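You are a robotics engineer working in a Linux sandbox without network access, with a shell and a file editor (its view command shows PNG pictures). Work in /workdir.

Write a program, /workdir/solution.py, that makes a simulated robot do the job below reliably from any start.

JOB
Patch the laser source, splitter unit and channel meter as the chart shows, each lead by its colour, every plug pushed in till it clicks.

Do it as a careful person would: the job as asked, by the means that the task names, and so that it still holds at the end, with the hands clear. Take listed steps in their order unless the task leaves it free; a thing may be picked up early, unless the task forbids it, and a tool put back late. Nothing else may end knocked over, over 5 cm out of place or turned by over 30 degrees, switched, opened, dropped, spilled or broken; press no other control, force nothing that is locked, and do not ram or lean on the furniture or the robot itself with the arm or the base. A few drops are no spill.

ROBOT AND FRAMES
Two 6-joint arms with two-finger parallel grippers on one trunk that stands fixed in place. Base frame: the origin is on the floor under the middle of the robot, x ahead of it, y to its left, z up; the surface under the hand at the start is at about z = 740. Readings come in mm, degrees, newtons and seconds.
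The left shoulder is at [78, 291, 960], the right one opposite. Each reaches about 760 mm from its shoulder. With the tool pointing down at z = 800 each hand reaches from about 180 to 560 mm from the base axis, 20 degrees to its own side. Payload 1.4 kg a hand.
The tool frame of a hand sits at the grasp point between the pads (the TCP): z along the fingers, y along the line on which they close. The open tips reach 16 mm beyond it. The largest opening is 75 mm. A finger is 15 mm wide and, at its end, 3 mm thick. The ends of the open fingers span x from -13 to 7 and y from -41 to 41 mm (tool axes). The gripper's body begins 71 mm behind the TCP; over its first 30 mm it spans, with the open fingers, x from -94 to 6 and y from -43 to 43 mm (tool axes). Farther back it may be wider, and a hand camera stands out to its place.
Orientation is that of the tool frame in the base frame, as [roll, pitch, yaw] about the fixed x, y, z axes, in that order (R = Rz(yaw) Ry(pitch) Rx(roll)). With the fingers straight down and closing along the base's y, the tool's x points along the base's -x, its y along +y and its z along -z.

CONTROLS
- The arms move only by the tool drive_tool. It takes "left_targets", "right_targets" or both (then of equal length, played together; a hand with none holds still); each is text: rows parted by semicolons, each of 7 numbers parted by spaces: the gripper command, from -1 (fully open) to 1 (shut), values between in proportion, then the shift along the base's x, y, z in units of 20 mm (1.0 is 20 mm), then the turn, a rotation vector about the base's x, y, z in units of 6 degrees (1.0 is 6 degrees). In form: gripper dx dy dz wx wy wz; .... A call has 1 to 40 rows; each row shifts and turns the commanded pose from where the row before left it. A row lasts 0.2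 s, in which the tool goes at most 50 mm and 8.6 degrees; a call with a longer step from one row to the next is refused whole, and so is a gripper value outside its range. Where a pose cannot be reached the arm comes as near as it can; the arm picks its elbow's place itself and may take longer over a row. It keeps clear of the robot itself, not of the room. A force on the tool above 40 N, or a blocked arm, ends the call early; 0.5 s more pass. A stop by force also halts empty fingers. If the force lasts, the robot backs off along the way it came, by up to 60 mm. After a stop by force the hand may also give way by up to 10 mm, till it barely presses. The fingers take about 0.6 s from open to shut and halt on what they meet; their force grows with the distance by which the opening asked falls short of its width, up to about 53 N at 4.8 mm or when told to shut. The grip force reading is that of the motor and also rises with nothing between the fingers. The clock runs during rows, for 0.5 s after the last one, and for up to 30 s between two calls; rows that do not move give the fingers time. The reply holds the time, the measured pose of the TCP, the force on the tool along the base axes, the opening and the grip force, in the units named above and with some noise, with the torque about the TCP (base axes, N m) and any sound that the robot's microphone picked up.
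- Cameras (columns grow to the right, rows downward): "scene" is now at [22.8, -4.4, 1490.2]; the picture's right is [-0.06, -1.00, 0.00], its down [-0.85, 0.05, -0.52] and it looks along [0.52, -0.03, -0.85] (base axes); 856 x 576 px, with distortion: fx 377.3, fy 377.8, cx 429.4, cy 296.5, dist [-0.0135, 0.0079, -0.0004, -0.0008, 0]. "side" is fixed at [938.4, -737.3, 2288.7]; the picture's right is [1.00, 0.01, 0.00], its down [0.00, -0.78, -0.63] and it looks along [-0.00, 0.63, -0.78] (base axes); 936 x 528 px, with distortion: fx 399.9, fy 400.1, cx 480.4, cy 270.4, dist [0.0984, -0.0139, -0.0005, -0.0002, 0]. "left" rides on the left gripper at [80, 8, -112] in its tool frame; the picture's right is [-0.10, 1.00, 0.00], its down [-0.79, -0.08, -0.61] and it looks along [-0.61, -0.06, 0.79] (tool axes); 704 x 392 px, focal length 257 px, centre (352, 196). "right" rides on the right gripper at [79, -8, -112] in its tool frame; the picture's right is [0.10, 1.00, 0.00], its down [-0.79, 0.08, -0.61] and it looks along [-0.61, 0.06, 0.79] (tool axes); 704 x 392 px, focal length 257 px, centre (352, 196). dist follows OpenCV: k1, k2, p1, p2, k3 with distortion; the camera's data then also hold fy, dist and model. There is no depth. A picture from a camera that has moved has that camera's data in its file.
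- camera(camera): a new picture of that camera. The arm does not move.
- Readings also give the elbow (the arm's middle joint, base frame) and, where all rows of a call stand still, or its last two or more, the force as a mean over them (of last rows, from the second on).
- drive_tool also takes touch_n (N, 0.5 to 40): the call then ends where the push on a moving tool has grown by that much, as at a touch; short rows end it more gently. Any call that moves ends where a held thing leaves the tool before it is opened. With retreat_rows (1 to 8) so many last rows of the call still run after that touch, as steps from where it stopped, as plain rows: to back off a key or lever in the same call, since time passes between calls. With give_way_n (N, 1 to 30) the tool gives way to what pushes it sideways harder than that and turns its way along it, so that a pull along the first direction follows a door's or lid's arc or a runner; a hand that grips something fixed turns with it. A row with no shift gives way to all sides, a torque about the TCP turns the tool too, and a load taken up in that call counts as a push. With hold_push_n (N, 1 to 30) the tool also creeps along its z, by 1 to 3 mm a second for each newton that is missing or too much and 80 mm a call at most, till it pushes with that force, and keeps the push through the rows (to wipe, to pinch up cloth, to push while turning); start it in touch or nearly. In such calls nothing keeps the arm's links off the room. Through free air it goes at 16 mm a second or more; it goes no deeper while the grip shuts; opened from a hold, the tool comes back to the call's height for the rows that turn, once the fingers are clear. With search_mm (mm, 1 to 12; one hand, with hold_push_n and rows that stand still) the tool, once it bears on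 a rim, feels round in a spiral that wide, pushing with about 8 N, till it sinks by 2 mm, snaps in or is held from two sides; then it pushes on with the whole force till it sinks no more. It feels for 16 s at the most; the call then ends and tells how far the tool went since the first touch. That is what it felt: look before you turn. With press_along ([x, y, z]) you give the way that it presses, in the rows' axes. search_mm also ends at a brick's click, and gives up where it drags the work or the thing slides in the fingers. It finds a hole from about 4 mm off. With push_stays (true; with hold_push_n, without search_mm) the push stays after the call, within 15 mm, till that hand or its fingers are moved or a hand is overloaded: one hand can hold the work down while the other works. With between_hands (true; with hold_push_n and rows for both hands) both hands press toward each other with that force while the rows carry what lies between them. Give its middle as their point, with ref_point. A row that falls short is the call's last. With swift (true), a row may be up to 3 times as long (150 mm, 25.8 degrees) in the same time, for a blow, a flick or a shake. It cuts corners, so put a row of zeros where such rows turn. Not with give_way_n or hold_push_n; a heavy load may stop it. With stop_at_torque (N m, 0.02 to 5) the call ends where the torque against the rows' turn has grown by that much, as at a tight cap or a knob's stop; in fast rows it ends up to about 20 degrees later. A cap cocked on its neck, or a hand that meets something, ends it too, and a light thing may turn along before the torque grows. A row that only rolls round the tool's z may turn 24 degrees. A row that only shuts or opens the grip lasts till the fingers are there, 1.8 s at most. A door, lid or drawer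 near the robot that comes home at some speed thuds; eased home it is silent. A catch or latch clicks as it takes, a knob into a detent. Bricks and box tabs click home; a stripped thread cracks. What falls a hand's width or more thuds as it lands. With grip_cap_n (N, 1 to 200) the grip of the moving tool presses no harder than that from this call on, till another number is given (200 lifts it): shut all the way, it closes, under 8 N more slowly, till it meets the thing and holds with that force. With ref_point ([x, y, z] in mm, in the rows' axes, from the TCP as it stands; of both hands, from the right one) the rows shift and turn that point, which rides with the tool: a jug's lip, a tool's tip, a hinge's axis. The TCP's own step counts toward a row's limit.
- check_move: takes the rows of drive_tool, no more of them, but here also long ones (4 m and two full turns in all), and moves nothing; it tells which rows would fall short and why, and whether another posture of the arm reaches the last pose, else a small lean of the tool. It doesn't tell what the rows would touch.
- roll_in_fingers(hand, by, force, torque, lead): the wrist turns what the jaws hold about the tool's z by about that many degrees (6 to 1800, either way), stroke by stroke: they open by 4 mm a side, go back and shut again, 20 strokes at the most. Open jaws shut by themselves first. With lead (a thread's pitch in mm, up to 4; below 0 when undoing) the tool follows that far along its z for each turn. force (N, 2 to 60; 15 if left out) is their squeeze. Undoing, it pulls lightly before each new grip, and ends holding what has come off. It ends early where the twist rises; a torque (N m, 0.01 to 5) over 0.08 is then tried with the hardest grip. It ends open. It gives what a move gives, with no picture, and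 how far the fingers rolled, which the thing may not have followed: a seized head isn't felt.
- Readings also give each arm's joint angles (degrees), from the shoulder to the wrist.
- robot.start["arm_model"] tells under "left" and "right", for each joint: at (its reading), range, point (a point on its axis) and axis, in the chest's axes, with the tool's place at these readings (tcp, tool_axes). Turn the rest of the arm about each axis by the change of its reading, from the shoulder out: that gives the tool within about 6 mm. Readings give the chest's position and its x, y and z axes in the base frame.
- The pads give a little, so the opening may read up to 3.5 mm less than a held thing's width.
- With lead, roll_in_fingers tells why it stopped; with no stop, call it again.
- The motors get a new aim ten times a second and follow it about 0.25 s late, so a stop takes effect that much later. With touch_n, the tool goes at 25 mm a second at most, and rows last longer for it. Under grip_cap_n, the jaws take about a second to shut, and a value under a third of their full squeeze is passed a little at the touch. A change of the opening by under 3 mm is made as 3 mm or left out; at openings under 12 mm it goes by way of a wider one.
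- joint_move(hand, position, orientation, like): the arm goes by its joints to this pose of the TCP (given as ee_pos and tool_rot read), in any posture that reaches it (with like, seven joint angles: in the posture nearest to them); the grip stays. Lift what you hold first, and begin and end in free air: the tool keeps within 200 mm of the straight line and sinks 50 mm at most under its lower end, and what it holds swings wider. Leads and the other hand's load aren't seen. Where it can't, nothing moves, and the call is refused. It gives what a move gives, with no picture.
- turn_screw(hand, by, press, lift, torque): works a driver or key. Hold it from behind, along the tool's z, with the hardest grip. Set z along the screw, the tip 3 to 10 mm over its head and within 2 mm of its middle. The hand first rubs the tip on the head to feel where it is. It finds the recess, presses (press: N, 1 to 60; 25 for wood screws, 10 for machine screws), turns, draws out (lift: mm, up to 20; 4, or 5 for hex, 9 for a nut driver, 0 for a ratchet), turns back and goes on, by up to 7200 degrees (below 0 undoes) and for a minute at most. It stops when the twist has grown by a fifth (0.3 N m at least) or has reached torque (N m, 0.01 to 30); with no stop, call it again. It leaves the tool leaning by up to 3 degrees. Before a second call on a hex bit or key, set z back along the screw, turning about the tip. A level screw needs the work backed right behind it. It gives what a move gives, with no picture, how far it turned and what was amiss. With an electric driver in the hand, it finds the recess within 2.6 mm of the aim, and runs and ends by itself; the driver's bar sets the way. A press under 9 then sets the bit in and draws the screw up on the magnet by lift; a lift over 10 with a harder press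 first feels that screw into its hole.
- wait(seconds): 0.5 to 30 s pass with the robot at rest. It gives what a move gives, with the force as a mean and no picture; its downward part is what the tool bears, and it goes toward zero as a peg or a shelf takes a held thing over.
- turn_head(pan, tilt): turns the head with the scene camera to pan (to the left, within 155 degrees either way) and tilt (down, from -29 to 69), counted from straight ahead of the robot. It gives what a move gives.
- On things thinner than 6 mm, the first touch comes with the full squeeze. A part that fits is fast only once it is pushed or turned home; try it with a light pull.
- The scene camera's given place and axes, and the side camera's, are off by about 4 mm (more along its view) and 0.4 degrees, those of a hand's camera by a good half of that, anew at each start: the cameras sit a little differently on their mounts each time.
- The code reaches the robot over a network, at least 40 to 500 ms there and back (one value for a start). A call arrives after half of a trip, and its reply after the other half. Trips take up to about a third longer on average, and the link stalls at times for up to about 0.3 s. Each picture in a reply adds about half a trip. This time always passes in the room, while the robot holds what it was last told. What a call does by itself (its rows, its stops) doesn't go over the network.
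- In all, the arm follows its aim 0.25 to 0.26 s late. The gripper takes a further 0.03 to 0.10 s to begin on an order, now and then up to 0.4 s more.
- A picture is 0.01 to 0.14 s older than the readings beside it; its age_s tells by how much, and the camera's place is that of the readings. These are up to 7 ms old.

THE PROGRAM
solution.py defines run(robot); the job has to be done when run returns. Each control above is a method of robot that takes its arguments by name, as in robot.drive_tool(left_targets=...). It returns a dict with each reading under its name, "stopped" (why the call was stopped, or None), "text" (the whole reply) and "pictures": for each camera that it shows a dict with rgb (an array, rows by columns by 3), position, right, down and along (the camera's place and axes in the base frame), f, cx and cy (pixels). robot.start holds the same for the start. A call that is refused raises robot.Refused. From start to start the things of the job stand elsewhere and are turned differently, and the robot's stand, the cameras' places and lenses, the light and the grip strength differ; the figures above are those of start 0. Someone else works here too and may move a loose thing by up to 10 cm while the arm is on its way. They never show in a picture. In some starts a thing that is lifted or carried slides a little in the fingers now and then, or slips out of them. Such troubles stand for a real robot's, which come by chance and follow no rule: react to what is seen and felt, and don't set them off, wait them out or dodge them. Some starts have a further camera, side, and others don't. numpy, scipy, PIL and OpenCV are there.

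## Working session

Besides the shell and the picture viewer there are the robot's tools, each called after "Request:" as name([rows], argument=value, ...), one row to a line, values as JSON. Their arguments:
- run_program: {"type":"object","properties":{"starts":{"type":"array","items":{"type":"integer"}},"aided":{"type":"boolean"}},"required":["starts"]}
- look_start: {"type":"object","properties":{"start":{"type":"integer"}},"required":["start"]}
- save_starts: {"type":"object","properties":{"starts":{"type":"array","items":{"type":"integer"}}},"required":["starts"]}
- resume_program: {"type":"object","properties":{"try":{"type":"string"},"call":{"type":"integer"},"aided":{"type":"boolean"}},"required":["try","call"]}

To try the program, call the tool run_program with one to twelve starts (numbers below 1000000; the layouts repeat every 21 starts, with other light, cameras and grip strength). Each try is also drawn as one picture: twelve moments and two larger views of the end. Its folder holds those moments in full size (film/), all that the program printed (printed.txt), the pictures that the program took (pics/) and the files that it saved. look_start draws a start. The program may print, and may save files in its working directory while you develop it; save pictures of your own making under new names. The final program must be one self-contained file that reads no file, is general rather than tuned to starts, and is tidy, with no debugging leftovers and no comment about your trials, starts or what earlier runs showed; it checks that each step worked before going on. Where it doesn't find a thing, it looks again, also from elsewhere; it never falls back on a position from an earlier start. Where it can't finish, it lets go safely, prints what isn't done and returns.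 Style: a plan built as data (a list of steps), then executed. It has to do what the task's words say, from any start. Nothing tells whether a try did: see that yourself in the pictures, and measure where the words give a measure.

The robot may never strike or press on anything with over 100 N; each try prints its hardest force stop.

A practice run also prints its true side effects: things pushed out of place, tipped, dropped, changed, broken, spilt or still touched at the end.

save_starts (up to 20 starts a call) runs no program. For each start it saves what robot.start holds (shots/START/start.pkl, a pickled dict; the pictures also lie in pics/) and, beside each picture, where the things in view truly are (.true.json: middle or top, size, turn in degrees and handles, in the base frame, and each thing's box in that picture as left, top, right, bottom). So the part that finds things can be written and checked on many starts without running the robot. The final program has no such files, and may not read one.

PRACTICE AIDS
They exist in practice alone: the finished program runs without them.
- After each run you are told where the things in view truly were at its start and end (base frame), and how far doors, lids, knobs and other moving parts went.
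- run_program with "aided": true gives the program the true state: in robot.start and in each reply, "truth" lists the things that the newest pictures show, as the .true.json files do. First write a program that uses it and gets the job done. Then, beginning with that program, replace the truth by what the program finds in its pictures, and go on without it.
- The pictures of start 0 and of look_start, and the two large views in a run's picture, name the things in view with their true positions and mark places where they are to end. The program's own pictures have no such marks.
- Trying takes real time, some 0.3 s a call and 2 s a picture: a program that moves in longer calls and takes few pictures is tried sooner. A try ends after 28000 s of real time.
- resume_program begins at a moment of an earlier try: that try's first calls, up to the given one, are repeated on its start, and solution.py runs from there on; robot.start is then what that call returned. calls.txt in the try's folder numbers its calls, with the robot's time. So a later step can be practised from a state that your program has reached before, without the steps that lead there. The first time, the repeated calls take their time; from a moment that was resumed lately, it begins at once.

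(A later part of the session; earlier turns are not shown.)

```bash
cd /workdir && cat src/g_job.py
```

```text
# ---------------------------------------------------------------- the job

# Places of the TCP for a look at the bench (y toward the arm's own side), and the hand's yaw that way.
SURVEYS = [[((-90, 220, 170), 0), ((-230, 220, 170), 0)],
           [((-60, 100, 120), 0), ((-160, 60, 120), 0), ((-60, 220, 120), 0), ((-160, 200, 120), 0),
            ((-200, 330, 150), 40), ((-110, 340, 130), 0), ((-100, 120, 120), -50), ((-100, 180, 120), 50)]]
PORT_GROUPS = (("OUT", "IN"), ("1", "2", "3", "4"), ("A", "B", "C", "D"))
STROKES = (12, 17, 22, 27, 32)
FIRM_STROKES = (24, 31, 38)
ROUNDS = 2
Choice = namedtuple("Choice", "cost hand grip")


def same_stance(choice, other):
    return choice.hand is other.hand and abs(wrapped(choice.grip.skew - other.grip.skew)) < 60


def off_path(point, path):
    """How far a point lies from a line with corners, seen from above."""
    points = np.vstack([np.linspace(start, end, 40) for start, end in zip(path, path[1:])])
    return np.linalg.norm((points - point)[:, :2], axis=1).min()


class Job:
    """The steps of the job, and what they have found out so far."""

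    def __init__(self, robot):
        self.link, self.panel = Link(robot), Panel()
        self.bench = Bench(self.panel)
        self.hands = {name: Hand(self.link, name, self.panel) for name in HANDS}
        self.panel_guess = PANEL_GUESS
        self.chart = {}
        self.home = set()
        self.shunned = {port: [] for port in PORTS}
        self.bad_places = {port: [] for port in PORTS}
        self.on_side = set()
        self.busy = self.hold = None

    def use(self, hand):
        """Give this hand the bench to itself."""
        for other in self.hands.values():
            if other is not hand and self.busy in (None, other):
                other.park()
        self.busy = hand
        return hand

    def hands_for(self, port):
        """Both hands, the one nearer to this port first."""
        return sorted(self.hands.values(), key=lambda hand: abs(hand.calibration.shoulder_place()[1] - PORTS[port]))

    # Looking

    def calibrate(self, name):
        hand = self.use(self.hands[name])
        calibrate(hand, self.panel_guess)
        self.panel_guess = hand.chain.points[0] - hand.calibration.shoulder_place()
        LOG('cal', name, self.panel_guess, len(hand.calibration.views), list(self.panel.labels))

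    def read_chart(self):
        hand = self.busy
        for camera in ((-40, -40, 260), (-20, -100, 230), (-80, 20, 280), (-60, -160, 260)):
            tool = hand.pose_to_see(np.array(camera, float), (340, -50, 150), 105)
            if hand.solve(tool) is not None:
                hand.go(tool)
                self.chart = read_chart(hand.look())
                if self.chart:
                    return
        raise Trouble("the chart cannot be read")

    def look_from(self, hand, tool, gape=OPEN):
        self.use(hand).rise(min(TRAVEL_Z, tool[2, 3]))
        hand.gape = gape
        hand.go(tool)

    def survey(self, colours):
        """Look over the bench, from more and more places, till the loose plugs of these colours are known."""
        for places in SURVEYS:
            for hand in sorted(self.hands.values(), key=lambda hand: hand is not self.busy):
                for (x, y, z), yaw in places:
                    if all(len(self.bench.loose(colour)) == self.bench.count_loose(colour) for colour in colours):
                        return
                    tool = pose((x, hand.side * y - 50, z), tool_axes(hand.side * yaw, 0))
                    if hand.solve(tool) is not None:
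                        self.look_from(hand, tool)
                        self.bench.update(hand.look())

    def port_views(self, ports):
        """Well-placed pictures of these ports from above, from one place after another."""
        middle = np.mean([port_point(port) for port in ports], axis=0)
        for hand in self.hands_for(ports[len(ports) // 2]):
            for offset in ((-95, 0, 125), (-125, 25, 115), (-125, -25, 115), (-160, 0, 110)):
                tool = hand.pose_to_see(middle + offset, middle - 20 * EX, 130)
                tool[2, 3] = max(tool[2, 3], HOVER_Z)
                if hand.solve(tool) is not None:
                    self.look_from(hand, tool)
                    view = hand.look()
                    self.bench.update(view)
                    if view.placed:
                        yield view

    def inspect(self, ports):
        """See what sits in these ports, and give how deep."""
        depths, unclear = {}, list(ports)
        for view in self.port_views(ports):
            for port in list(unclear):
                depth = depth_in_port(view, self.chart[port], port)
                if depth is not None:
                    self.panel.filled[port], depths[port] = self.chart[port], depth
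                elif mouth_shows(view, port):
                    self.panel.filled.pop(port, None)
                else:
                    continue
                if depth is None or depth < SEATED_X - 2:
                    self.home.discard(port)
                unclear.remove(port)
            if not unclear:
                break
        return depths

    # Planning

    def choose(self, colour, plug, grips, port=None, shunned=(), stance=None, margin=4):
        """The least awkward way to take this plug; with a port, a way in which it can then go into that."""
        costs = {grip: grip_cost(self.bench, colour, plug, grip, margin) + sum(likeness(grip, bad) for bad in shunned)
                 for grip in grips}
        choices = [Choice(cost + 0.3 * (hand is not self.busy), hand, grip)
                   for grip, cost in costs.items() for hand in self.hands.values() if cost < np.inf]
        choices = [choice._replace(cost=choice.cost + 2 * (stance is not None and not same_stance(choice, stance)))
                   for choice in choices]
        suits = {}
        for cost, hand, grip in sorted(choices, key=lambda choice: choice.cost):
            if (hand, grip.tilt) not in suits:
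                suits[hand, grip.tilt] = port is None or reaches_port(hand, port, plain_hold(grip.tilt))
            if (suits[hand, grip.tilt] and reaches_down(hand, grip_pose(plug, grip))
                    and hover_pose(hand, plug, grip) is not None):
                return Choice(cost, hand, grip)
        return Choice(np.inf, None, None)

    def decide(self, port, plug, stance=None):
        """A grip to plug in or roll over if there is a fair one, else one to move the plug to a better place."""
        colour, shunned = self.chart[port], self.shunned[port]
        if port in self.on_side:
            direct = self.choose(colour, plug, ROLLING_GRIPS, None, shunned, stance)
            direct = direct._replace(cost=direct.cost - 5)
        else:
            direct = self.choose(colour, plug, PLUGGING_GRIPS, port, shunned, stance)
        if direct.cost < 4.5:
            return direct
        for margin in (4, 1.5):
            indirect = self.choose(colour, plug, PLUGGING_GRIPS + MOVING_GRIPS, None, shunned, stance, margin)
            if indirect.hand is not None:
                return direct if direct.cost < indirect.cost + 2 else indirect
        return None

    def lookout(self, port, plug):
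        """A way to stand over a plug that no hand can take, for a closer look."""
        for skew, hand in product((0, 180), self.hands_for(port)):
            if hover_pose(hand, plug, Grip(20, skew, 0, BODY)) is not None:
                return Choice(np.inf, hand, Grip(20, skew, 0, BODY))
        raise Hopeless(f"no hand reaches the {self.chart[port]} plug")

    def pair_up(self, colour):
        """Each empty port of this colour with the loose plug that suits it better."""
        ports = [port for port in PORTS if self.chart[port] == colour and port not in self.panel.filled]

        def effort(pairs):
            return sum(min(self.choose(colour, plug, PLUGGING_GRIPS, port).cost, 6) + abs(plug[1, 3] - PORTS[port]) / 60
                       for port, plug in pairs)

        plugs = self.bench.loose(colour)
        return min((list(zip(order, plugs)) for order in (ports, ports[::-1])), key=effort)

    def partner(self, port):
        return next(other for other in PORTS if other != port and self.chart[other] == self.chart[port])

    def pairs(self):
        return {port: plug for colour in HUES for port, plug in self.pair_up(colour)}

    def plan_clearing(self):
        """The steps that bring plugs away from the units' fronts, the nearest to them first."""
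        bound = [(port, plug) for port, plug in self.pairs().items() if wall_bound(self.bench, plug, 6)]
        return [("clear", *pair) for pair in sorted(bound, key=lambda pair: -pair[1][0, 3])]

    def plan_patching(self):
        """The steps that are still to do. A plug goes in before those whose leads would come to hang over it."""
        pairs = self.pairs()
        steps = [("press", port) for port in self.panel.filled if port not in self.home]

        def harm(port):
            partner, loop = self.partner(port), port_point(port) - 110 * EX
            end = place(pairs[partner], BOOT_END) if partner in pairs else port_point(partner) - 110 * EX
            near = [place(plug, PLUG_MIDDLE) for other, plug in pairs.items() if other not in (port, partner)]
            covering = sum(np.clip(1.4 - off_path(middle, [port_point(port), loop, end]) / 30, 0, 1) for middle in near)
            crowding = sum(2 * (middle[0] > -90 and abs(middle[1] - PORTS[port]) < 170) for middle in near)
            trapping = partner in pairs and wall_bound(self.bench, self.left_by(port, pairs[partner]), 6)
            x, y = pairs[port][:2, 3]
            return covering + crowding + 8 * trapping + np.hypot(x, 2 * max(abs(y + 50) - 230, 0)) / 150

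        while pairs:
            port = min(pairs, key=harm)
            steps += [("patch", port, pairs.pop(port)), ("press", port)]
            partner = self.partner(port)
            if partner in pairs:
                pairs[partner] = self.left_by(port, pairs[partner])
        return steps + [("inspect", ports) for ports in PORT_GROUPS]

    @staticmethod
    def left_by(port, plug):
        """Where a plug lies once its lead's other end has gone into this port."""
        return dragged(plug, port_point(port) + BOOT_END - 20 * EX)

    def free_spot(self, port, near):
        """A bare place near here for the held plug, from which it can be taken straight to its port, and the hand's lean."""
        hold, colour = self.hold, self.hold.colour
        grid = np.array([(x, y, LYING_Z, 0, 0, heading(near) + yaw) for x, y, yaw in product(
            range(-204, -43, 10), range(-460, 350, 14), (0, -20, 20, -45, 45, -75, 75))])
        plugs = poses(grid) @ pose(-PLUG_MIDDLE)
        along = (plugs @ np.array([(x, 0, 0, 1) for x in (-3, -22, -40, -60, -90)]).T)[:, :3].swapaxes(1, 2)
        clutter = (np.maximum([10, 20, 10, 5, 0] - self.bench.clearance_at(colour, along), 0).sum(1)
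                   + self.bench.overhang_at(along) @ [0.2, 0.5, 0.3, 0.3, 0.3])
        again = sum(np.maximum(35 - np.linalg.norm(along[:, 1] - place(old, PLUG_MIDDLE), axis=1), 0)
                    for old in self.bad_places[port])
        shift = along[:, 3, :2] - place(near, BOOT_END)[:2]
        anchors = [port_point(name) + BOOT_END for name, other in self.panel.filled.items() if other == colour]
        ends = anchors + [place(plug, BOOT_END) for plug in self.bench.loose(colour)] + [place(near, BOOT_END)]
        stretch = np.maximum(np.linalg.norm(along[:, 3] - ends[0], axis=1) - LEAD_LENGTH + 30 * len(anchors), 0)
        costs = (clutter / 3 + again / 12 + np.linalg.norm(shift, axis=1) / 80 + np.maximum(-shift @ near[:2, 0], 0) / 60
                 + np.abs(wrapped(grid[:, 5] - heading(near))) / 45 + stretch / (1 if anchors else 20))
        takers = [hand for hand in self.hands.values() if reaches_port(hand, port, plain_hold(30))]
        for lean in hold.leans:
            for plug in plugs[np.argsort(costs)[:1500 if lean == hold.leans[-1] else 400]]:
                tools = [grip_pose(plug, Grip(30, skew, 0, BODY)) for skew in (-9, 9)]
                if (all(has_room(self.bench, tool, 20, 8) for tool in tools + [hold.resting(plug, lean)])
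                        and reaches_down(hold.hand, hold.resting(plug, lean))
                        and any(all(reaches_down(hand, tool) for tool in tools) for hand in takers)):
                    return plug, lean
        raise Trouble(f"there is no free place for the {colour} plug")

    # Working

    def hover(self, port, near):
        """Bring a hand over the nearest loose plug of this port's colour; give its pose and the grip for it, if any."""
        colour = self.chart[port]
        for looks_left in range(5, -1, -1):
            self.survey([colour])
            if not self.bench.loose(colour):
                raise Hopeless(f"no loose {colour} plug shows")
            plug = min(self.bench.loose(colour), key=lambda plug: apart(plug, near))
            stance = self.decide(port, plug) or self.lookout(port, plug)
            self.look_from(stance.hand, hover_pose(stance.hand, plug, stance.grip), 45)
            found = find_near(self.bench, stance.hand, colour, plug)
            if found is not None:
                near, choice = found, self.decide(port, found, stance)
                LOG(' fetch', colour, port, near[:3, 3], round(heading(near)), *((choice.hand.name, choice.grip, round(choice.cost, 1)) if choice else ()), TRUTH(colour, near))
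                if choice is None:
                    return found, None
                if same_stance(choice, stance) and apart(found, plug) < 40:
                    return found, choice.grip
                if looks_left < 4:
                    self.look_from(choice.hand, hover_pose(choice.hand, found, choice.grip), 45)
                    return found, choice.grip
        raise Trouble(f"the {colour} plug is not where it was seen")

    def pick_up(self, port, plug, grip):
        """Take the plug, and tell whether it sits in the fingers as it has to for its port."""
        hand, colour = self.busy, self.chart[port]
        self.shunned[port].append(grip)
        plug, tool, height = straddle(hand, colour, plug, grip)
        square = grip in PLUGGING_GRIPS and height < 3.5
        if square and abs(grip.skew) > 15:
            plug, tool = square_up(hand, colour, plug, tool, grip)
        width = shut_on(hand, colour, *((2.5, 8) if grip.along == BOOT else (7.5, 11.8 + abs(grip.lean) / 8)))
        self.shunned[port].clear()
        if grip.along != BOOT and not grip.lean:
            known, on_side = port in self.on_side, width < FLAT_WIDTHS[0]
            self.on_side = self.on_side - {port} | ({port} if on_side else set())
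            if on_side and not known:
                raise Trouble(f"the {colour} plug lies on its narrow side")
        lean = grip.lean * np.sign(np.cos(np.radians(grip.skew)))
        rolls = [lean - np.sign(lean) * ROLL] if port in self.on_side and grip in ROLLING_GRIPS else []
        self.hold = Hold(hand, colour, held_pose(plug, tool, grip), rolls + [lean])
        self.bench.forget(colour, plug)
        if not rolls:
            self.bad_places[port].append(plug)
        ahead = place(plug, corners(np.arange(grip.along + 8, 1), np.arange(-8, 9), (0,)))
        if np.sum(self.bench.foreign_at(colour, ahead)) > 15 and not grip.lean:
            LOG('  draw back')
            hand.nudge([*(plug[:2, 0] * grip.along), 6, 0, 0, 0], speed=8.0)
        return square and FLAT_WIDTHS[0] < width < FLAT_WIDTHS[1]

    def tow(self, port, trapped):
        """Draw a plug that no hand can take away from the units, by its lead's other end; give its new place."""
        colour, partner = self.chart[port], self.partner(port)
        others = [plug for plug in self.bench.loose(colour) if apart(plug, trapped) > 30]
        other, grip = self.hover(partner, others[0]) if others else (None, None)
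        if grip is None:
            raise Hopeless(f"no hand can take the {colour} plug where it lies")
        self.pick_up(partner, other, grip)
        self.bad_places[partner].clear()
        hand, boot, tool = self.busy, place(trapped, BOOT_END) * [1, 1, 0], self.busy.tool()
        start = place(tool @ self.hold.pose, BOOT_END)
        side = np.sign(start[1] - boot[1])
        first = np.degrees(np.arctan2(boot[0] - start[0], abs(start[1] - boot[1])))
        for last in (50, 44, 38, 32, 26, 20):
            arc = [(angle, TOW_SPAN - 15) for angle in np.linspace(first, last, 4)]
            arc.append((last, TOW_SPAN + max(boot[0] + 38, 25) / np.sin(np.radians(last))))
            ends = [boot + turn("z", side * (90 + angle)) @ [span, 0, TOW_Z] for angle, span in arc]
            tools = [pose(end - start) @ tool for end in ends]
            if all(hand.solve(tool) is not None for tool in tools):
                hand.rise(60, speed=12.0)
                hand.go(*tools, speed=18.0)
                towed = dragged(trapped, ends[-1], TOW_SPAN)
                LOG('  tow', last, ends[-1], trapped[:3, 3], '->', towed[:3, 3], heading(towed))
                self.bench.sighted[colour] = [towed]
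                hand.go(tools[-2], tools[1], speed=25.0)
                self.put_down(partner, pose(place(towed, BOOT_END) - place(trapped, BOOT_END)) @ other)
                return towed
        raise Trouble(f"the {hand.name} hand has no room to tow the {colour} lead")

    def put_down(self, port, near=None):
        """Lay the held plug at a better place, and give that."""
        hand, hold = self.busy, self.hold
        here = hand.tool() @ hold.pose
        spot, lean = self.free_spot(port, here if near is None else near)
        close = apart(spot, here) < 90
        LOG('  move to', spot[:3, 3], heading(spot), lean)
        hand.rise(35 if close else CARRY_Z, speed=12.0)
        lay_down(hold, spot, lean, max(hand.tool()[2, 3] - hold.resting(spot, lean)[2, 3], 25) if close else 55)
        if lean != hold.leans[-1]:
            self.on_side.discard(port)
        self.bench.sighted[hold.colour].insert(0, spot)
        self.hold = None
        hand.rise(70, speed=15.0)
        return spot

    def plug_in(self, port):
        hand, hold = self.busy, self.hold
        hand.rise(50, speed=12.0)
        hold.check()
        hand.rise(CARRY_Z)
        way = [at_port(port, hold.pose, *spot) for spot in ((-70, 50), (-14, 45))]
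        hand.go(*[tool for tool in way if hand.solve(tool) is not None], speed=25.0)
        hand.go(at_port(port, hold.pose, -14), speed=15.0)
        enter(hold, port)
        self.panel.filled[port] = hold.colour
        self.push_home(port, STROKES)

    def push_home(self, port, forces):
        hold, self.hold = self.hold, None
        if press_home(hold, port, forces):
            self.home.add(port)
        LOG('  pressed', port, port in self.home, hold.nose(port), TRUTH(hold.colour, pose(port_point(port))))
        self.let_go()

    def let_go(self):
        self.hold = None
        self.busy.release()
        self.busy.rise(HOVER_Z, speed=12.0)

    def recover(self, port, trouble):
        """Free the hand after a step that did not work, laying down what it holds; give that place."""
        print(f"port {port}: {trouble}")
        LOG('TROUBLE', port, trouble)
        hand = self.busy
        if self.hold and hand.read("opening") > 2:
            try:
                if self.hold.nose(port)[0] > -20 and abs(self.hold.nose(port)[2]) < 20:
                    hand.nudge([-25, 0, 0, 0, 0, 0], speed=8.0)
                    hand.rise(CARRY_Z)
                return self.put_down(port)
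            except Trouble as second:
                print(f"port {port}: {second}")
                LOG('TROUBLE2', port, second)
        self.let_go()
        return None

    def clear(self, port, near):
        """Move the plug that lay near here away from the units."""
        self.patch(port, near, only_clear=True)

    def patch(self, port, near, only_clear=False):
        """Put a plug of the chart's colour, the one that lay near here, into this port."""
        for _ in range(8):
            if port in self.panel.filled:
                return
            try:
                near, grip = self.hover(port, near)
                if only_clear and not wall_bound(self.bench, near, 6):
                    return
                if grip is None:
                    near = self.tow(port, near)
                elif self.pick_up(port, near, grip) and not only_clear and reaches_port(self.busy, port, self.hold.pose):
                    self.plug_in(port)
                else:
                    near = self.put_down(port)
            except Hopeless:
                raise
            except Trouble as trouble:
                spot = self.recover(port, trouble)
                near = near if spot is None else spot

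    def press(self, port):
        """Take a plug that is in its port but has not clicked by a flatter grip, which can push harder."""
        if port in self.home:
            return
        ways = [(hand, tilt) for tilt in (50, 42, 35) for hand in self.hands_for(port)
                if reaches_port(hand, port, port_hold(tilt))]
        for hand, tilt in ways[:2]:
            depth = self.inspect([port]).get(port, 5) if port in self.panel.filled else None
            if port not in self.panel.filled:
                return
            self.use(hand).rise(HOVER_Z)
            self.hold = take_in_port(hand, self.chart[port], port, depth, tilt)
            self.push_home(port, FIRM_STROKES)
            if port in self.home:
                return

    def park(self):
        self.busy.rise(TRAVEL_Z)
        self.busy.gape = OPEN
        self.busy.park()

    def execute(self, plan):
        for name, *arguments in plan:
            try:
                getattr(self, name)(*arguments)
            except Trouble as trouble:
                print(f"{name}: {trouble}")
                LOG('TROUBLE3', name, trouble)
                with suppress(Trouble):
                    self.let_go()

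    def work(self):
        for _ in range(ROUNDS):
            for make_plan in (self.plan_clearing, self.plan_patching):
                self.execute([("survey", HUES)])
                plan = make_plan()
                LOG('plan', ' '.join(f'{step[1]}({step[2][0, 3]:.0f},{step[2][1, 3]:.0f})' for step in plan if len(step) > 2))
                self.execute(plan)
            if len(self.home) == len(PORTS):
                break
        self.execute([("park",)])


def run(robot):
    job = Job(robot)
    job.execute([("calibrate", "left"), ("read_chart",), ("calibrate", "right")])
    job.work()
```

```bash
cd /workdir && cat src/bb_plug.py; cat build.sh final.sh devrun.py lg3.sh lg2.sh
```

```text
# ---------------------------------------------------------------- a plug in a picture

HUES = {"red": 2.0, "orange": 21.0, "yellow": 56.0, "green": 143.0, "blue": -138.0}


def block(front, back, width, height, chamfer):
    """The corners of a bar with cut edges."""
    ring = [(y * (width / 2 - cut), z * (height / 2 - chamfer + cut))
            for y in (-1, 1) for z in (-1, 1) for cut in (0, chamfer)]
    ends = [(y * (width / 2 - chamfer), z * (height / 2 - chamfer)) for y in (-1, 1) for z in (-1, 1)]
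    return np.array([(x, *spot) for x in (front - chamfer, back + chamfer) for spot in ring]
                    + [(x, *spot) for x in (front, back) for spot in ends])


def cone(front, back, front_radius, back_radius):
    angles = np.arange(16) * np.pi / 8
    return np.array([(x, radius * np.cos(angle), radius * np.sin(angle))
                     for x, radius in ((front, front_radius), (back, back_radius)) for angle in angles])


# The plug's frame: the origin in the middle of the nose's end, x forward, z up as it lies.
PLUG_PARTS = [block(0, -9.2, 8.5, 7.1, 0.3), block(-9.2, -30.8, 11, 9.8, 0.8), cone(-30.8, -55, 3.75, 1.95)]
PARTS_ON_SIDE = [part[:, [0, 2, 1]] for part in PLUG_PARTS]
PLUG_MIDDLE = np.array([-18.0, 0.0, 0.0])
BOOT_END = np.array([-55.0, 0.0, 0.0])
LYING_Z = 4.9
LYING_SPREADS = (6, 6, 0.6, 1, 2, 12)
WORK_AREA = [(-320, -560, 0), (130, 370, 10)]


def heading(frame):
    return np.degrees(np.arctan2(frame[1, 0], frame[0, 0]))


def apart(plug, other):
    return np.linalg.norm(place(plug, PLUG_MIDDLE) - place(other, PLUG_MIDDLE))


def tints(rgb, white):
    """For each lead colour, how strongly each pixel shows it."""
    red, green, blue = np.moveaxis(rgb * (white.mean() / white), -1, 0)
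    chroma = np.dstack([red - (green + blue) / 2, 0.866 * (green - blue)]).astype(np.float32)
    smooth = cv2.GaussianBlur(chroma, (0, 0), 0.8)
    hue = np.degrees(np.arctan2(smooth[..., 1], smooth[..., 0]))
    offs = np.array([np.abs(wrapped(hue - own)) for own in HUES.values()])
    return {colour: np.maximum(chroma @ np.float32([np.cos(np.radians(own)), np.sin(np.radians(own))]), 0)
            * (off <= np.minimum(offs.min(0), 22)) for (colour, own), off in zip(HUES.items(), offs)}


def coloured(view, colour):
    """The pixels that are more than half covered by something of this colour."""
    tint = view.tints[colour]
    return (tint > 8 + 0.15 * view.grey) & (tint > 0.4 * cv2.dilate(tint, np.ones((3, 3))))


def outline(view, plug, parts, front):
    """Points of the plug, behind this front, that make its outline in this view, and the outward way at each."""
    corners = [view.project(place(plug, part)).astype(np.float32) for part in parts]
    hulls = [cv2.convexHull(pixels, returnPoints=False)[:, 0] for pixels in corners]
    points, normals = [], []
    for index, (part, pixels, hull) in enumerate(zip(parts, corners, hulls)):
        others = [corners[other][hulls[other]] for other in range(len(hulls)) if other != index]
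        for first, second in zip(hull, np.roll(hull, -1)):
            way = pixels[second] - pixels[first]
            count = min(int(np.linalg.norm(way) / 1.5), 12)
            for share in (np.arange(count) + 0.5) / max(count, 1):
                normal = np.array([way[1], -way[0]]) / np.linalg.norm(way)
                beyond = tuple(map(float, pixels[first] + share * way + normal))
                point = part[first] + share * (part[second] - part[first])
                if -54 < point[0] < front and all(cv2.pointPolygonTest(other, beyond, True) < -1 for other in others):
                    points.append(point)
                    normals.append(normal)
    return np.reshape(points, (-1, 3)), np.reshape(normals, (-1, 2))


def outline_sightings(view, colour, plug, radius, parts, front):
    """Sightings of the plug's outline within so many pixels of where it should be, and how many were sought."""
    points, normals = outline(view, plug, parts, front)
    starts = view.project(place(plug, points))
    offsets = np.arange(-radius - 1.5, radius + 1.6, 0.5)
    pixels = starts[:, None] + offsets[:, None] * normals[:, None]
    shown = view.holds(pixels).all(1)
    found = []
    if shown.any():
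        profiles = view.sample(view.tints[colour], pixels[shown])
        for point, normal, start, profile in zip(points[shown], normals[shown], starts[shown], profiles):
            inside, outside = profile[:-6], profile[6:]
            level = (inside + outside) / 2
            crossings = np.nonzero((inside > 10) & (outside < 0.35 * inside)
                                   & (profile[3:-3] >= level) & (profile[4:-2] < level))[0]
            if len(crossings):
                at = crossings[np.argmin(np.abs(offsets[crossings + 3]))]
                offset = offsets[at + 3] + 0.5 * (profile[at + 3] - level[at]) / (profile[at + 3] - profile[at + 4])
                found.append([*point, *normal, normal @ start + offset, 0.5 if point[0] > -31.5 else 1.0])
    return np.reshape(found, (-1, 7)), len(points)


def fit_plug(view, colour, expected, spreads, radii, parts=PLUG_PARTS, front=1.0):
    """The plug's pose near the expected one, and the share of its outline that shows there.

    The spreads are those of shifts along, and turns about, the plug's own axes.
    """
    axes = np.kron(np.eye(2), expected[:3, :3])
    covariance = axes @ np.diag(np.square(spreads)) @ axes.T
    plug, share = expected, 0.0
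    for radius in radii:
        sightings, sought = outline_sightings(view, colour, plug, radius, parts, front)
        if len(sightings) < 6:
            return plug, 0.0

        def misses_at(plugs):
            return sighting_misses(view, sightings, np.linalg.inv(plugs) @ view.camera)

        plug = fit_pose(misses_at, plug, expected, covariance, (2.0 * radius, radius, 1.5))
        share = np.sum(np.abs(misses_at(plug)) < 1.7) / sought
    return plug, share


def fit_lying(view, colour, expected, spreads, radii):
    """The same for a plug on the bench, which may lie on its narrow side and so seem farther off than it is."""
    flat, share = fit_plug(view, colour, expected, spreads, radii)
    other, other_share = fit_plug(view, colour, expected, spreads, radii, PARTS_ON_SIDE)
    if flat[2, 3] < expected[2, 3] - 0.6 and other_share > share - 0.03 and other[2, 3] < LYING_Z + 1.5:
        return other, other_share
    return flat, share


def draw_parts(view, parts, shape, corner=(0, 0)):
    """The silhouette of some convex parts, in a picture whose top left pixel is the view's corner."""
    image = np.zeros(shape, np.uint8)
    for part in parts:
        hull = cv2.convexHull(np.round((view.project(part) - corner) * 8).astype(np.int32))
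        cv2.fillConvexPoly(image, hull, 1, shift=3)
    return image


def match_plugs(view, mask, guesses, radius):
    """Each guess with how well its silhouette suits the mask, and the shift in pixels at which it does."""
    pixels = np.concatenate([view.project(place(guess, np.vstack(PLUG_PARTS))) for guess in guesses])
    corner = np.floor(pixels.min(0)) - 3
    size = np.minimum(np.ceil(pixels.max(0) - corner) + 4, 400).astype(int)
    columns, rows = (np.arange(-radius, count + radius) + low for count, low in zip(size, corner))
    grid = np.float32(np.meshgrid(columns, rows))
    window = cv2.remap(mask.astype(np.float32), grid[0], grid[1], cv2.INTER_NEAREST)
    matches = []
    for guess in guesses:
        template = draw_parts(view, [place(guess, part) for part in PLUG_PARTS], size[::-1], corner)
        scores = cv2.matchTemplate(window, template.astype(np.float32), cv2.TM_CCOEFF_NORMED)
        _, score, _, spot = cv2.minMaxLoc(scores)
        matches.append((score, guess, np.array(spot) - radius))
    return sorted(matches, key=lambda match: -match[0])


def lying_plugs(view, colour, boxes):
    """The poses of the plugs of this colour that lie on the bench in this view, the clearest first."""
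    mask = coloured(view, colour)
    radii = cv2.distanceTransform(mask.astype(np.uint8), cv2.DIST_L2, 5)
    rows, columns = np.nonzero((radii > 2.2) & (radii == cv2.dilate(radii, np.ones((9, 9)))))
    order = np.argsort(-radii[rows, columns])
    tried, found = [], []
    for row, column in zip(rows[order], columns[order]):
        middle = view.at_height([column, row], LYING_Z)
        way = middle - view.camera[:3, 3]
        scale = way @ view.camera[:3, 2] / view.focal
        if (not 3.4 < radii[row, column] * scale < 11 or np.linalg.norm(way) > min(520, -4.5 * way[2])
                or not inside(middle, WORK_AREA)
                or any(np.linalg.norm(middle - other) < 16 for other in tried)
                or inside(middle - np.outer(np.arange(0, 1, 0.01), way), boxes).any()):
            continue
        tried.append(middle)
        guesses = [pose(middle, turn("z", yaw)) @ pose(-PLUG_MIDDLE) for yaw in range(0, 360, 12)]
        fits = []
        for _, guess, shift in match_plugs(view, mask, guesses, int(12 / scale))[:3]:
            start = moved(guess, [*(view.at_height(shift + [column, row], LYING_Z) - middle), 0, 0, 0])
            fits.append(fit_plug(view, colour, start, LYING_SPREADS, (3, 2, 2)))
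        plug, share = max(fits, key=lambda fit: fit[1])
        if share > 0.62:
            found.append((plug, share))
            tried += [place(plug, [x, 0, 0]) for x in (-8, -22, -36)]
    return [plug for plug, _ in sorted(found, key=lambda fit: -fit[1])]


def inside(points, boxes, margin=0.0):
    """Which points lie in one of the boxes, each given by its lowest and its highest corner."""
    boxes = np.reshape(boxes, (-1, 2, 3))
    points = np.asarray(points)[..., None, :]
    return ((points > boxes[:, 0] - margin) & (points < boxes[:, 1] + margin)).all(-1).any(-1)
# sh build.sh            -> practice solution.py ; sh build.sh STATE [code] -> resume wrapper
cd /workdir; cat src/*.py > core.py
python3 - "$@" <<'P'
import sys
a=''.join(','+repr(x) for x in sys.argv[1:])
open('solution.py','w').write(f"import sys; sys.path.insert(0,'/workdir')\nimport devrun\ndef run(robot): devrun.run(robot{a})\n")
P
# self-contained solution.py without the practice hooks
cd /workdir; cat src/*.py | grep -v "^ *LOG(" > solution.py; grep -n "LOG\|TRUTH\|SAVE" solution.py; python3 -c "import ast;ast.parse(open('solution.py').read())"
"""practice wrapper: logs, saved states, resume (resume.txt: state file [python statements])"""
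import sys,os,zlib,pickle,shutil; sys.path.insert(0,'/workdir')
import core,devlog
from core import *
core.LOG=LOG=devlog.LOG; core.TRUTH=TRUTH=devlog.TRUTH; core.SAVE=devlog.SAVE
devlog.hook(vars(core))
def save(job):
    link=job.link; keep=(link.robot,link.readings,job.bench.points,job.panel.label_patches)
    link.robot=None; link.readings={k:v for k,v in keep[1].items() if k!='pictures'}; job.bench.points=None; job.panel.label_patches={}
    open(f"st_{devlog.N['calls']}.pkl",'wb').write(zlib.compress(pickle.dumps((job,dict(devlog.N)))))
    link.robot,link.readings,job.bench.points,job.panel.label_patches=keep
def load(name,robot=None):
    job,N=pickle.loads(zlib.decompress(open(name,'rb').read())); job.bench.points=Bench(None).points
    job.link.robot=robot
    if robot: job.link.readings.update(robot.start); devlog.N.update(N,pics=0)
    devlog.G['job']=job
    return job
for _n in ('hover','press','put_down','plug_in'):
    def _w(f):
        def g(self,*a,**k):
            if self.link.robot and not (f.__name__=='press' and a[0] in self.home): save(self)
            return f(self,*a,**k)
        return g
    setattr(Job,_n,_w(getattr(Job,_n)))
def run(robot,state=None,code='job.work()'):
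    shutil.copy('/workdir/core.py','core_used.py')
    try:
        if state is None: return core.run(robot)
        job=load('/workdir/runs/'+state,robot); exec(code,dict(globals(),job=job))
    finally: devlog.SAVE(devlog.G['job'])
_load=load
def load(name,robot=None):
    job=_load(name,robot)
    for k,v in dict(bad_places={p:[] for p in PORTS},on_side=set()).items():
        if not hasattr(job,k): setattr(job,k,v)
    return job
sh lg2.sh $1 "fetch|TROUBLE|move to|pressed .* False|opening|draw|squared|find_near|\) .*\) .*\)|home|!|stuck|regrip|stopped|tow" | sed -E 's/(-?[0-9]+)\.[0-9]*([] ])/\1\2/g; s/ t9[01] z740-75[01]//' | uniq -f 3
# very compact log: sh lg2.sh RUN [regex] [width]
grep -v "opening 10\.[1-4]\|stroke .*\] 0 \|was blocked\| cal \|  low \|   near " runs/$1/dev.txt | grep -E "${2:-.}" | cut -c1-${3:-170} | sed 's/Grip(tilt=/G(/; s/ skew=//; s/ lean=//; s/ along=//; s/   */ /g; s/\[ /[/g; s/ \]/]/g'
```

```bash
cd /workdir && cat src/b_panel.py; cat devlog.py; cat t_roll.py; nproc; free -g
```

```text
# ---------------------------------------------------------------- the panel in a picture

PATCH_STEP = 0.5


def mouth_template(step, blur):
    """A port's face seen straight on: a dark mouth in a pale rim."""
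    profiles = []
    for half, rim in zip(np.array(MOUTH) / 2, (1.8, 1.8)):
        count = int(round((half + rim) / step))
        along = np.abs(np.arange(-count, count + 1) * step)
        profiles.append(1 / (1 + np.exp(1.7 * (along - half) / blur)))
    return (1 - np.outer(profiles[1], profiles[0])).astype(np.float32)


def match_patch(view, middle, template, radius, least):
    """The pixel at which a patch of an upright face is found near where it should be."""
    margin = 2 * int(radius / PATCH_STEP)
    size = (template.shape[1] + margin, template.shape[0] + margin)
    patch, pixels = view.flatten(view.grey, middle, -EY, -EZ, size, PATCH_STEP)
    scores = cv2.matchTemplate(patch, template, cv2.TM_CCOEFF_NORMED)
    _, best, _, (column, row) = cv2.minMaxLoc(scores)
    if best < least or not (0 < column < margin and 0 < row < margin):
        return None
    window = np.s_[row:row + template.shape[0], column:column + template.shape[1]]
    if not view.holds(pixels[window]).all() or patch[window].std() < 5:
        return None
    right = column + vertex(*scores[row, column - 1:column + 2]) - margin / 2
    down = row + vertex(*scores[row - 1:row + 2, column]) - margin / 2
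    return view.pixel(middle - PATCH_STEP * (right * EY + down * EZ))


def match_edge(view, middle, along, across, sign):
    """A sighting of a straight edge within two pixels of where it should be."""
    middle = np.array(middle)
    here, ahead, beside = view.project([middle, middle + along, middle + across])
    way = (ahead - here) / np.linalg.norm(ahead - here)
    normal = np.array([-way[1], way[0]])
    normal *= np.sign(normal @ (beside - here))
    offsets = np.arange(-4, 4.1, 0.5)
    pixels = here + offsets[None, :, None] * normal + np.arange(-5, 6)[:, None, None] * way
    if not view.holds(pixels).all():
        return None
    slopes = sign * np.gradient(view.sample(view.grey, pixels), axis=1)
    slope = slopes.mean(0)
    peak = 3 + int(np.argmax(slope[3:-3]))
    if peak in (3, len(slope) - 4) or slope[peak] < 2.5 or slopes[:, peak].min() < 0.3 * slope[peak]:
        return None
    offset = offsets[peak] + 0.5 * vertex(*slope[peak - 1:peak + 2])
    return [*middle, *normal, normal @ here + offset, 0.6]


def point_sightings(point, pixel, spread=0.25):
    """Sightings are rows: a point, a direction in the picture, how far along it the point shows, the spread."""
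    return [[*point, 1, 0, pixel[0], spread], [*point, 0, 1, pixel[1], spread]]


def sighting_misses(view, sightings, camera):
    pixels = view.project(sightings[:, :3], camera)
    return ((pixels * sightings[:, 3:5]).sum(-1) - sightings[:, 5]) / sightings[:, 6]


def fit_pose(misses_at, start, expected, covariance, scales):
    """The pose that best suits some sightings and what was expected; stray sightings count little."""
    information = np.linalg.inv(covariance)
    trials = np.vstack([np.zeros(6), 0.01 * np.eye(6)])
    for scale in scales:
        misses = misses_at(moved(start, trials))
        slope = (misses[1:] - misses[0]) / 0.01
        weighted = slope / (1 + (misses[0] / scale) ** 2)
        start = moved(start, np.linalg.solve(weighted @ slope.T + information,
                                             -weighted @ misses[0] - information @ gap(expected, start)))
    return start


def fit_camera(view, sightings, expected, covariance):
    """Set the view's camera to suit the sightings and what was expected; give those that agree."""
    sightings = np.array(sightings)
    view.camera = fit_pose(lambda cameras: sighting_misses(view, sightings, cameras), view.camera,
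                           expected, covariance, (60, 30, 15, 8, 4, 3, 2, 2, 2))
    return sightings[np.abs(sighting_misses(view, sightings, view.camera)) < 3.5]


def find_port_row(view):
    """Sightings of the row of ports, wherever it lies in the picture, by its pattern of gaps."""
    best = {}
    for depth in (0.0, -60.0, 60.0, -120.0, 120.0):
        face, pixels = view.flatten(view.grey, (depth, 0, PORT_Z), -EY, -EZ, (1300, 300), 1.0)
        template = mouth_template(1.0, 1.2)
        scores = cv2.matchTemplate(face, template, cv2.TM_CCOEFF_NORMED)
        rows, columns = np.nonzero((scores > 0.6) & (scores == cv2.dilate(scores, np.ones((9, 9)))))
        order = np.argsort(-scores[rows, columns])[:80]
        spots = np.column_stack([columns, rows])[order] + np.array(template.shape[::-1]) // 2
        for first, second in np.ndindex(len(spots), len(spots)):
            step = spots[second] - spots[first]
            if 28 < step[0] < 50 and abs(step[1]) < 0.25 * step[0]:
                for index in (1, 2, 3, 4, 6, 7, 8):
                    row = grow_port_row(spots, {index: first, index + 1: second})
                    if len(row) > len(best):
                        best = {port: pixels[spots[spot][1], spots[spot][0]] for port, spot in row.items()}
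    if len(best) < 8:
        return None
    names = list(PORTS)
    return [row for port, pixel in best.items() for row in point_sightings(port_point(names[port]), pixel, 0.7)]


def grow_port_row(spots, row):
    """From two neighbouring ports outward, take each spot that lies where the next port belongs."""
    along = np.array(list(PORTS.values()))
    seed = min(row)
    for port in sorted(set(range(len(along))) - set(row), key=lambda other: abs(other - seed - 0.5)):
        near = sorted(row, key=lambda other: abs(other - port))[:3]
        first, last = near[0], near[-1]
        scale = (spots[row[first]] - spots[row[last]]) / (along[first] - along[last])
        reach = along[port] - along[first]
        distances = np.linalg.norm(spots - spots[row[first]] - scale * reach, axis=1)
        if distances.min() < 1.5 + 0.05 * abs(reach):
            row[port] = int(np.argmin(distances))
    return row


class Panel:
    """The marks by which a camera is placed: free mouths, edges, and the labels as first seen."""
    LABEL_SIZE = (48, 40)

    def __init__(self):
        self.filled = {}
        self.label_patches = {name: [] for name in PORTS}
        self.labels = {}

    @staticmethod
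    def label_point(name):
        return np.array([FRONT_X, PORTS[name], LABEL_Z])

    @staticmethod
    def faces(view, point, least):
        way = point - view.camera[:3, 3]
        return way[0] > least * np.linalg.norm(way)

    def patch_sightings(self, view, radius):
        found = []
        for name in PORTS:
            point = port_point(name)
            blur = 0.2 + 0.8 * np.linalg.norm(point - view.camera[:3, 3]) / view.focal
            marks = [] if name in self.filled else [(point, mouth_template(PATCH_STEP, blur), 0.8)]
            if name in self.labels:
                marks.append((self.label_point(name), self.labels[name], 0.85))
            for middle, template, least in marks:
                pixel = match_patch(view, middle, template, radius, least) if self.faces(view, middle, 0.4) else None
                if pixel is not None:
                    found += point_sightings(middle, pixel)
        return found

    def locate(self, view, covariance):
        """Move the view's camera to where the marks show it to be; give the sightings that agree."""
        expected = view.camera
        lever = np.linalg.norm(port_point("2") - expected[:3, 3])
        spread = np.sqrt(np.trace(covariance[:3, :3]) + np.radians(lever) ** 2 * np.trace(covariance[3:, 3:]))
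        sightings = self.patch_sightings(view, np.clip(2.5 * spread, 4, 16))
        if len(sightings) >= 6:
            fit_camera(view, sightings, expected, covariance)
            sightings = self.patch_sightings(view, 2.5)
        if len(sightings) >= 6:
            fit_camera(view, sightings, expected, covariance)
            edges = [match_edge(view, *edge) for edge in EDGES]
            kept = fit_camera(view, sightings + [edge for edge in edges if edge], expected, covariance)
            if np.sum(kept[:, 6] < 0.5) >= max(6, 0.7 * len(sightings)):
                return kept
        view.camera = expected
        return None

    def collect_labels(self, view):
        """Keep the labels that this well-placed view shows from the front, clear of the fingers."""
        for name in PORTS:
            middle = self.label_point(name)
            patch, pixels = view.flatten(view.grey, middle, -EY, -EZ, self.LABEL_SIZE, PATCH_STEP)
            if self.faces(view, middle, 0.6) and view.shows(pixels).all():
                distance = np.linalg.norm(middle - view.camera[:3, 3])
                self.label_patches[name].append((distance, (patch - patch.mean()) / (patch.std() + 1)))

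    def settle_labels(self):
        for name, patches in self.label_patches.items():
            nearest = sorted(patches, key=lambda entry: entry[0])[:3]
            if nearest:
                self.labels[name] = np.median([patch for _, patch in nearest], axis=0).astype(np.float32)


# ---------------------------------------------------------------- an arm's errors

class Calibration:
    """Where an arm's hand truly is in the panel frame, for given readings of its joints.

    The unknowns are the shoulder's pose (6), the joints' offsets (6), their sag under the
    arm's weight (6) and the seat of the camera on the hand (6).
    """
    SPREAD = np.array([100, 200, 8, 0.7, 0.7, 8] + [1.5, 1.5, 1.5, 3, 3, 3] + [0.001, 0.03, 0.05, 0.1, 0.1, 0.1]
                      + [2.5, 2.5, 2.5, 0.3, 0.3, 0.3])
    SCATTER = np.diag([0.5, 0.5, 0.5, 0.15, 0.15, 0.15]) ** 2

    def __init__(self, chain, mount, panel_guess):
        self.chain, self.mount = chain, mount
        self.to_shoulder = pose(-chain.points[0])
        self.shoulder = pose(chain.points[0] - panel_guess)
        self.errors = np.zeros(len(self.SPREAD))
        self.covariance = np.diag(self.SPREAD ** 2)
        self.views = []
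        self.finger_sightings = None

    def tool(self, joints, errors=None):
        errors = self.errors if errors is None else errors
        lever = self.chain.jacobian(joints)[2]
        true_joints = joints + errors[..., 6:12] + errors[..., 12:18] * lever
        return self.shoulder @ poses(errors[..., :6]) @ self.to_shoulder @ self.chain.forward(true_joints)

    def shoulder_place(self):
        return (self.shoulder @ poses(self.errors[:6]))[:3, 3]

    def jacobian(self, joints):
        tools = np.array([self.tool(joints + nudge) for nudge in np.vstack([np.zeros(6), 0.01 * np.eye(6)])])
        return gap(tools[0], tools[1:]).T / 0.01

    def seat(self, errors=None):
        """The camera's pose in the tool frame."""
        return self.mount @ poses((self.errors if errors is None else errors)[..., 18:])

    def trials(self):
        return self.errors + np.vstack([np.zeros(len(self.SPREAD)), 0.001 * np.eye(len(self.SPREAD))])

    def camera(self, joints):
        """The camera's pose, and how that moves with each unknown."""
        trials = self.trials()
        cameras = self.tool(joints, trials) @ self.seat(trials)
        return cameras[0], gap(cameras[0], cameras[1:]).T / 0.001

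    def expect(self, joints):
        camera, slope = self.camera(joints)
        return camera, slope @ self.covariance @ slope.T + self.SCATTER

    def joints_for(self, tool, guess):
        """The readings at which the tool truly has this pose, and by how much it falls short."""
        joints = np.array(guess, float)
        for _ in range(6):
            wanted = self.chain.forward(joints) @ np.linalg.inv(self.tool(joints)) @ tool
            joints, miss = self.chain.inverse(wanted, joints)
            if miss > 60 or np.abs(gap(self.tool(joints), tool)).max() < 0.03:
                break
        return joints, np.abs(gap(self.tool(joints), tool) * [1, 1, 1, 3, 3, 3]).max()

    def learn(self, view, sightings, rounds=1):
        self.views.append((view.without_pixels(), sightings))
        self.refit(rounds)

    def refit(self, rounds):
        nudges = np.vstack([np.zeros(6), 0.01 * np.eye(6)])
        for _ in range(rounds):
            information = np.diag(self.SPREAD ** -2.0)
            pull = -information @ self.errors
            for view, sightings in self.views:
                camera, slope = self.camera(view.joints)
                misses = sighting_misses(view, sightings, moved(camera, nudges))
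                rates = (misses[1:] - misses[0]) / 0.01
                loosen = np.linalg.inv(np.eye(6) + rates @ rates.T @ self.SCATTER)
                information += slope.T @ loosen @ rates @ rates.T @ slope
                pull -= slope.T @ loosen @ rates @ misses[0]
            if self.finger_sightings:
                misses = sighting_misses(*self.finger_sightings, self.seat(self.trials()))
                rates = (misses[1:] - misses[0]) / 0.001
                information += rates @ rates.T
                pull -= rates @ misses[0]
            self.covariance = np.linalg.inv(information)
            self.errors = self.errors + self.covariance @ pull
import pickle,numpy as np,time,types
np.set_printoptions(precision=2,suppress=True,linewidth=200)
_f=None; N=dict(calls=0,pics=0,t=0)
def LOG(*a):
    global _f
    _f=_f or open('dev.txt','w')
    print(f"[{N['calls']:4d} p{N['pics']:3d} {N['t']:5.0f}]",*[round(float(x),2) if isinstance(x,(float,np.floating)) else x for x in a],file=_f,flush=True)
V=[]
def hook(g):
    Link,Hand=g['Link'],g['Hand']; call=Link.call; look=Hand.look
    def c(self,control,**a):
        N['calls']+=1; r=call(self,control,**a); N['t']=self.readings.get('time',0); N['pics']+=control=='camera'
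        for l in r.get('text','').splitlines():
            if l.startswith('heard') and 'snap' not in l: LOG('   !',l)
        return r
    def l(self,loaded=False):
        v=look(self,loaded); t=self.link.readings.get('truth')
        V.append(dict(n=N['pics'],hand=self.name,camera=v.camera.copy(),tool=v.tool.copy(),placed=v.placed,white=self.white,opening=self.read('opening'),filled=dict(self.panel.filled),truth=t,joints=v.joints))
        return v
    Link.call=c; Hand.look=l
    if 'Job' in g:
        init=g['Job'].__init__
        def i(self,r): init(self,r); G['job']=self
        g['Job'].__init__=i
def SAVE(job):
    pickle.dump(V,open('views.pkl','wb')); LOG('home',len(job.home),'missing',[p for p in job.chart if p not in job.home],'cpu',time.process_time())
G={}
def TRUTH(colour,p):
    j=G.get('job')
    if j is None: return ''
    t=j.link.readings.get('truth',[]); t=t.get('things',[]) if isinstance(t,dict) else t
    c=(p@[-26.5,0,0,1])[:3]+j.panel_guess
    t=[x for x in t if x['name']==colour+' test plug']
    if not t: return ''
    x=min(t,key=lambda x:np.linalg.norm(x['centre']-c))
    return 'T(%d %d %d y%d t%d z%d-%d)'%(*x['centre'],(x['yaw']+270)%360-180,x['tilt'],*x['foot_top_z'])
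from off import *
import devrun,time
core.LOG=core.TRUTH=lambda *a:None
job=devrun.load('runs/'+sys.argv[1])
for x in (-90,-150):
 for y in (250,120,-50,-180,-320):
  s=f'{x},{y}: '
  for h in (-90,-65,-40,-15,15,40,65,90):
    plug=pose((x,y,4.9),turn('z',h)); r=[]
    for hand in job.hands.values():
        ok=[l for l in range(-52,53,7) if reaches_down(hand,grip_pose(plug,Grip(3,0,l,BOOT)))]
        if ok and ok[-1]-ok[0]>=63: r.append(f'{hand.name[0]}{ok[0]}:{ok[-1]}')
    s+=f'{h}[{" ".join(r)}] '
  print(s)
2
               total        used        free      shared  buff/cache   available
Mem:               3           0           3           0           0           3
Swap:              0           0           0
```

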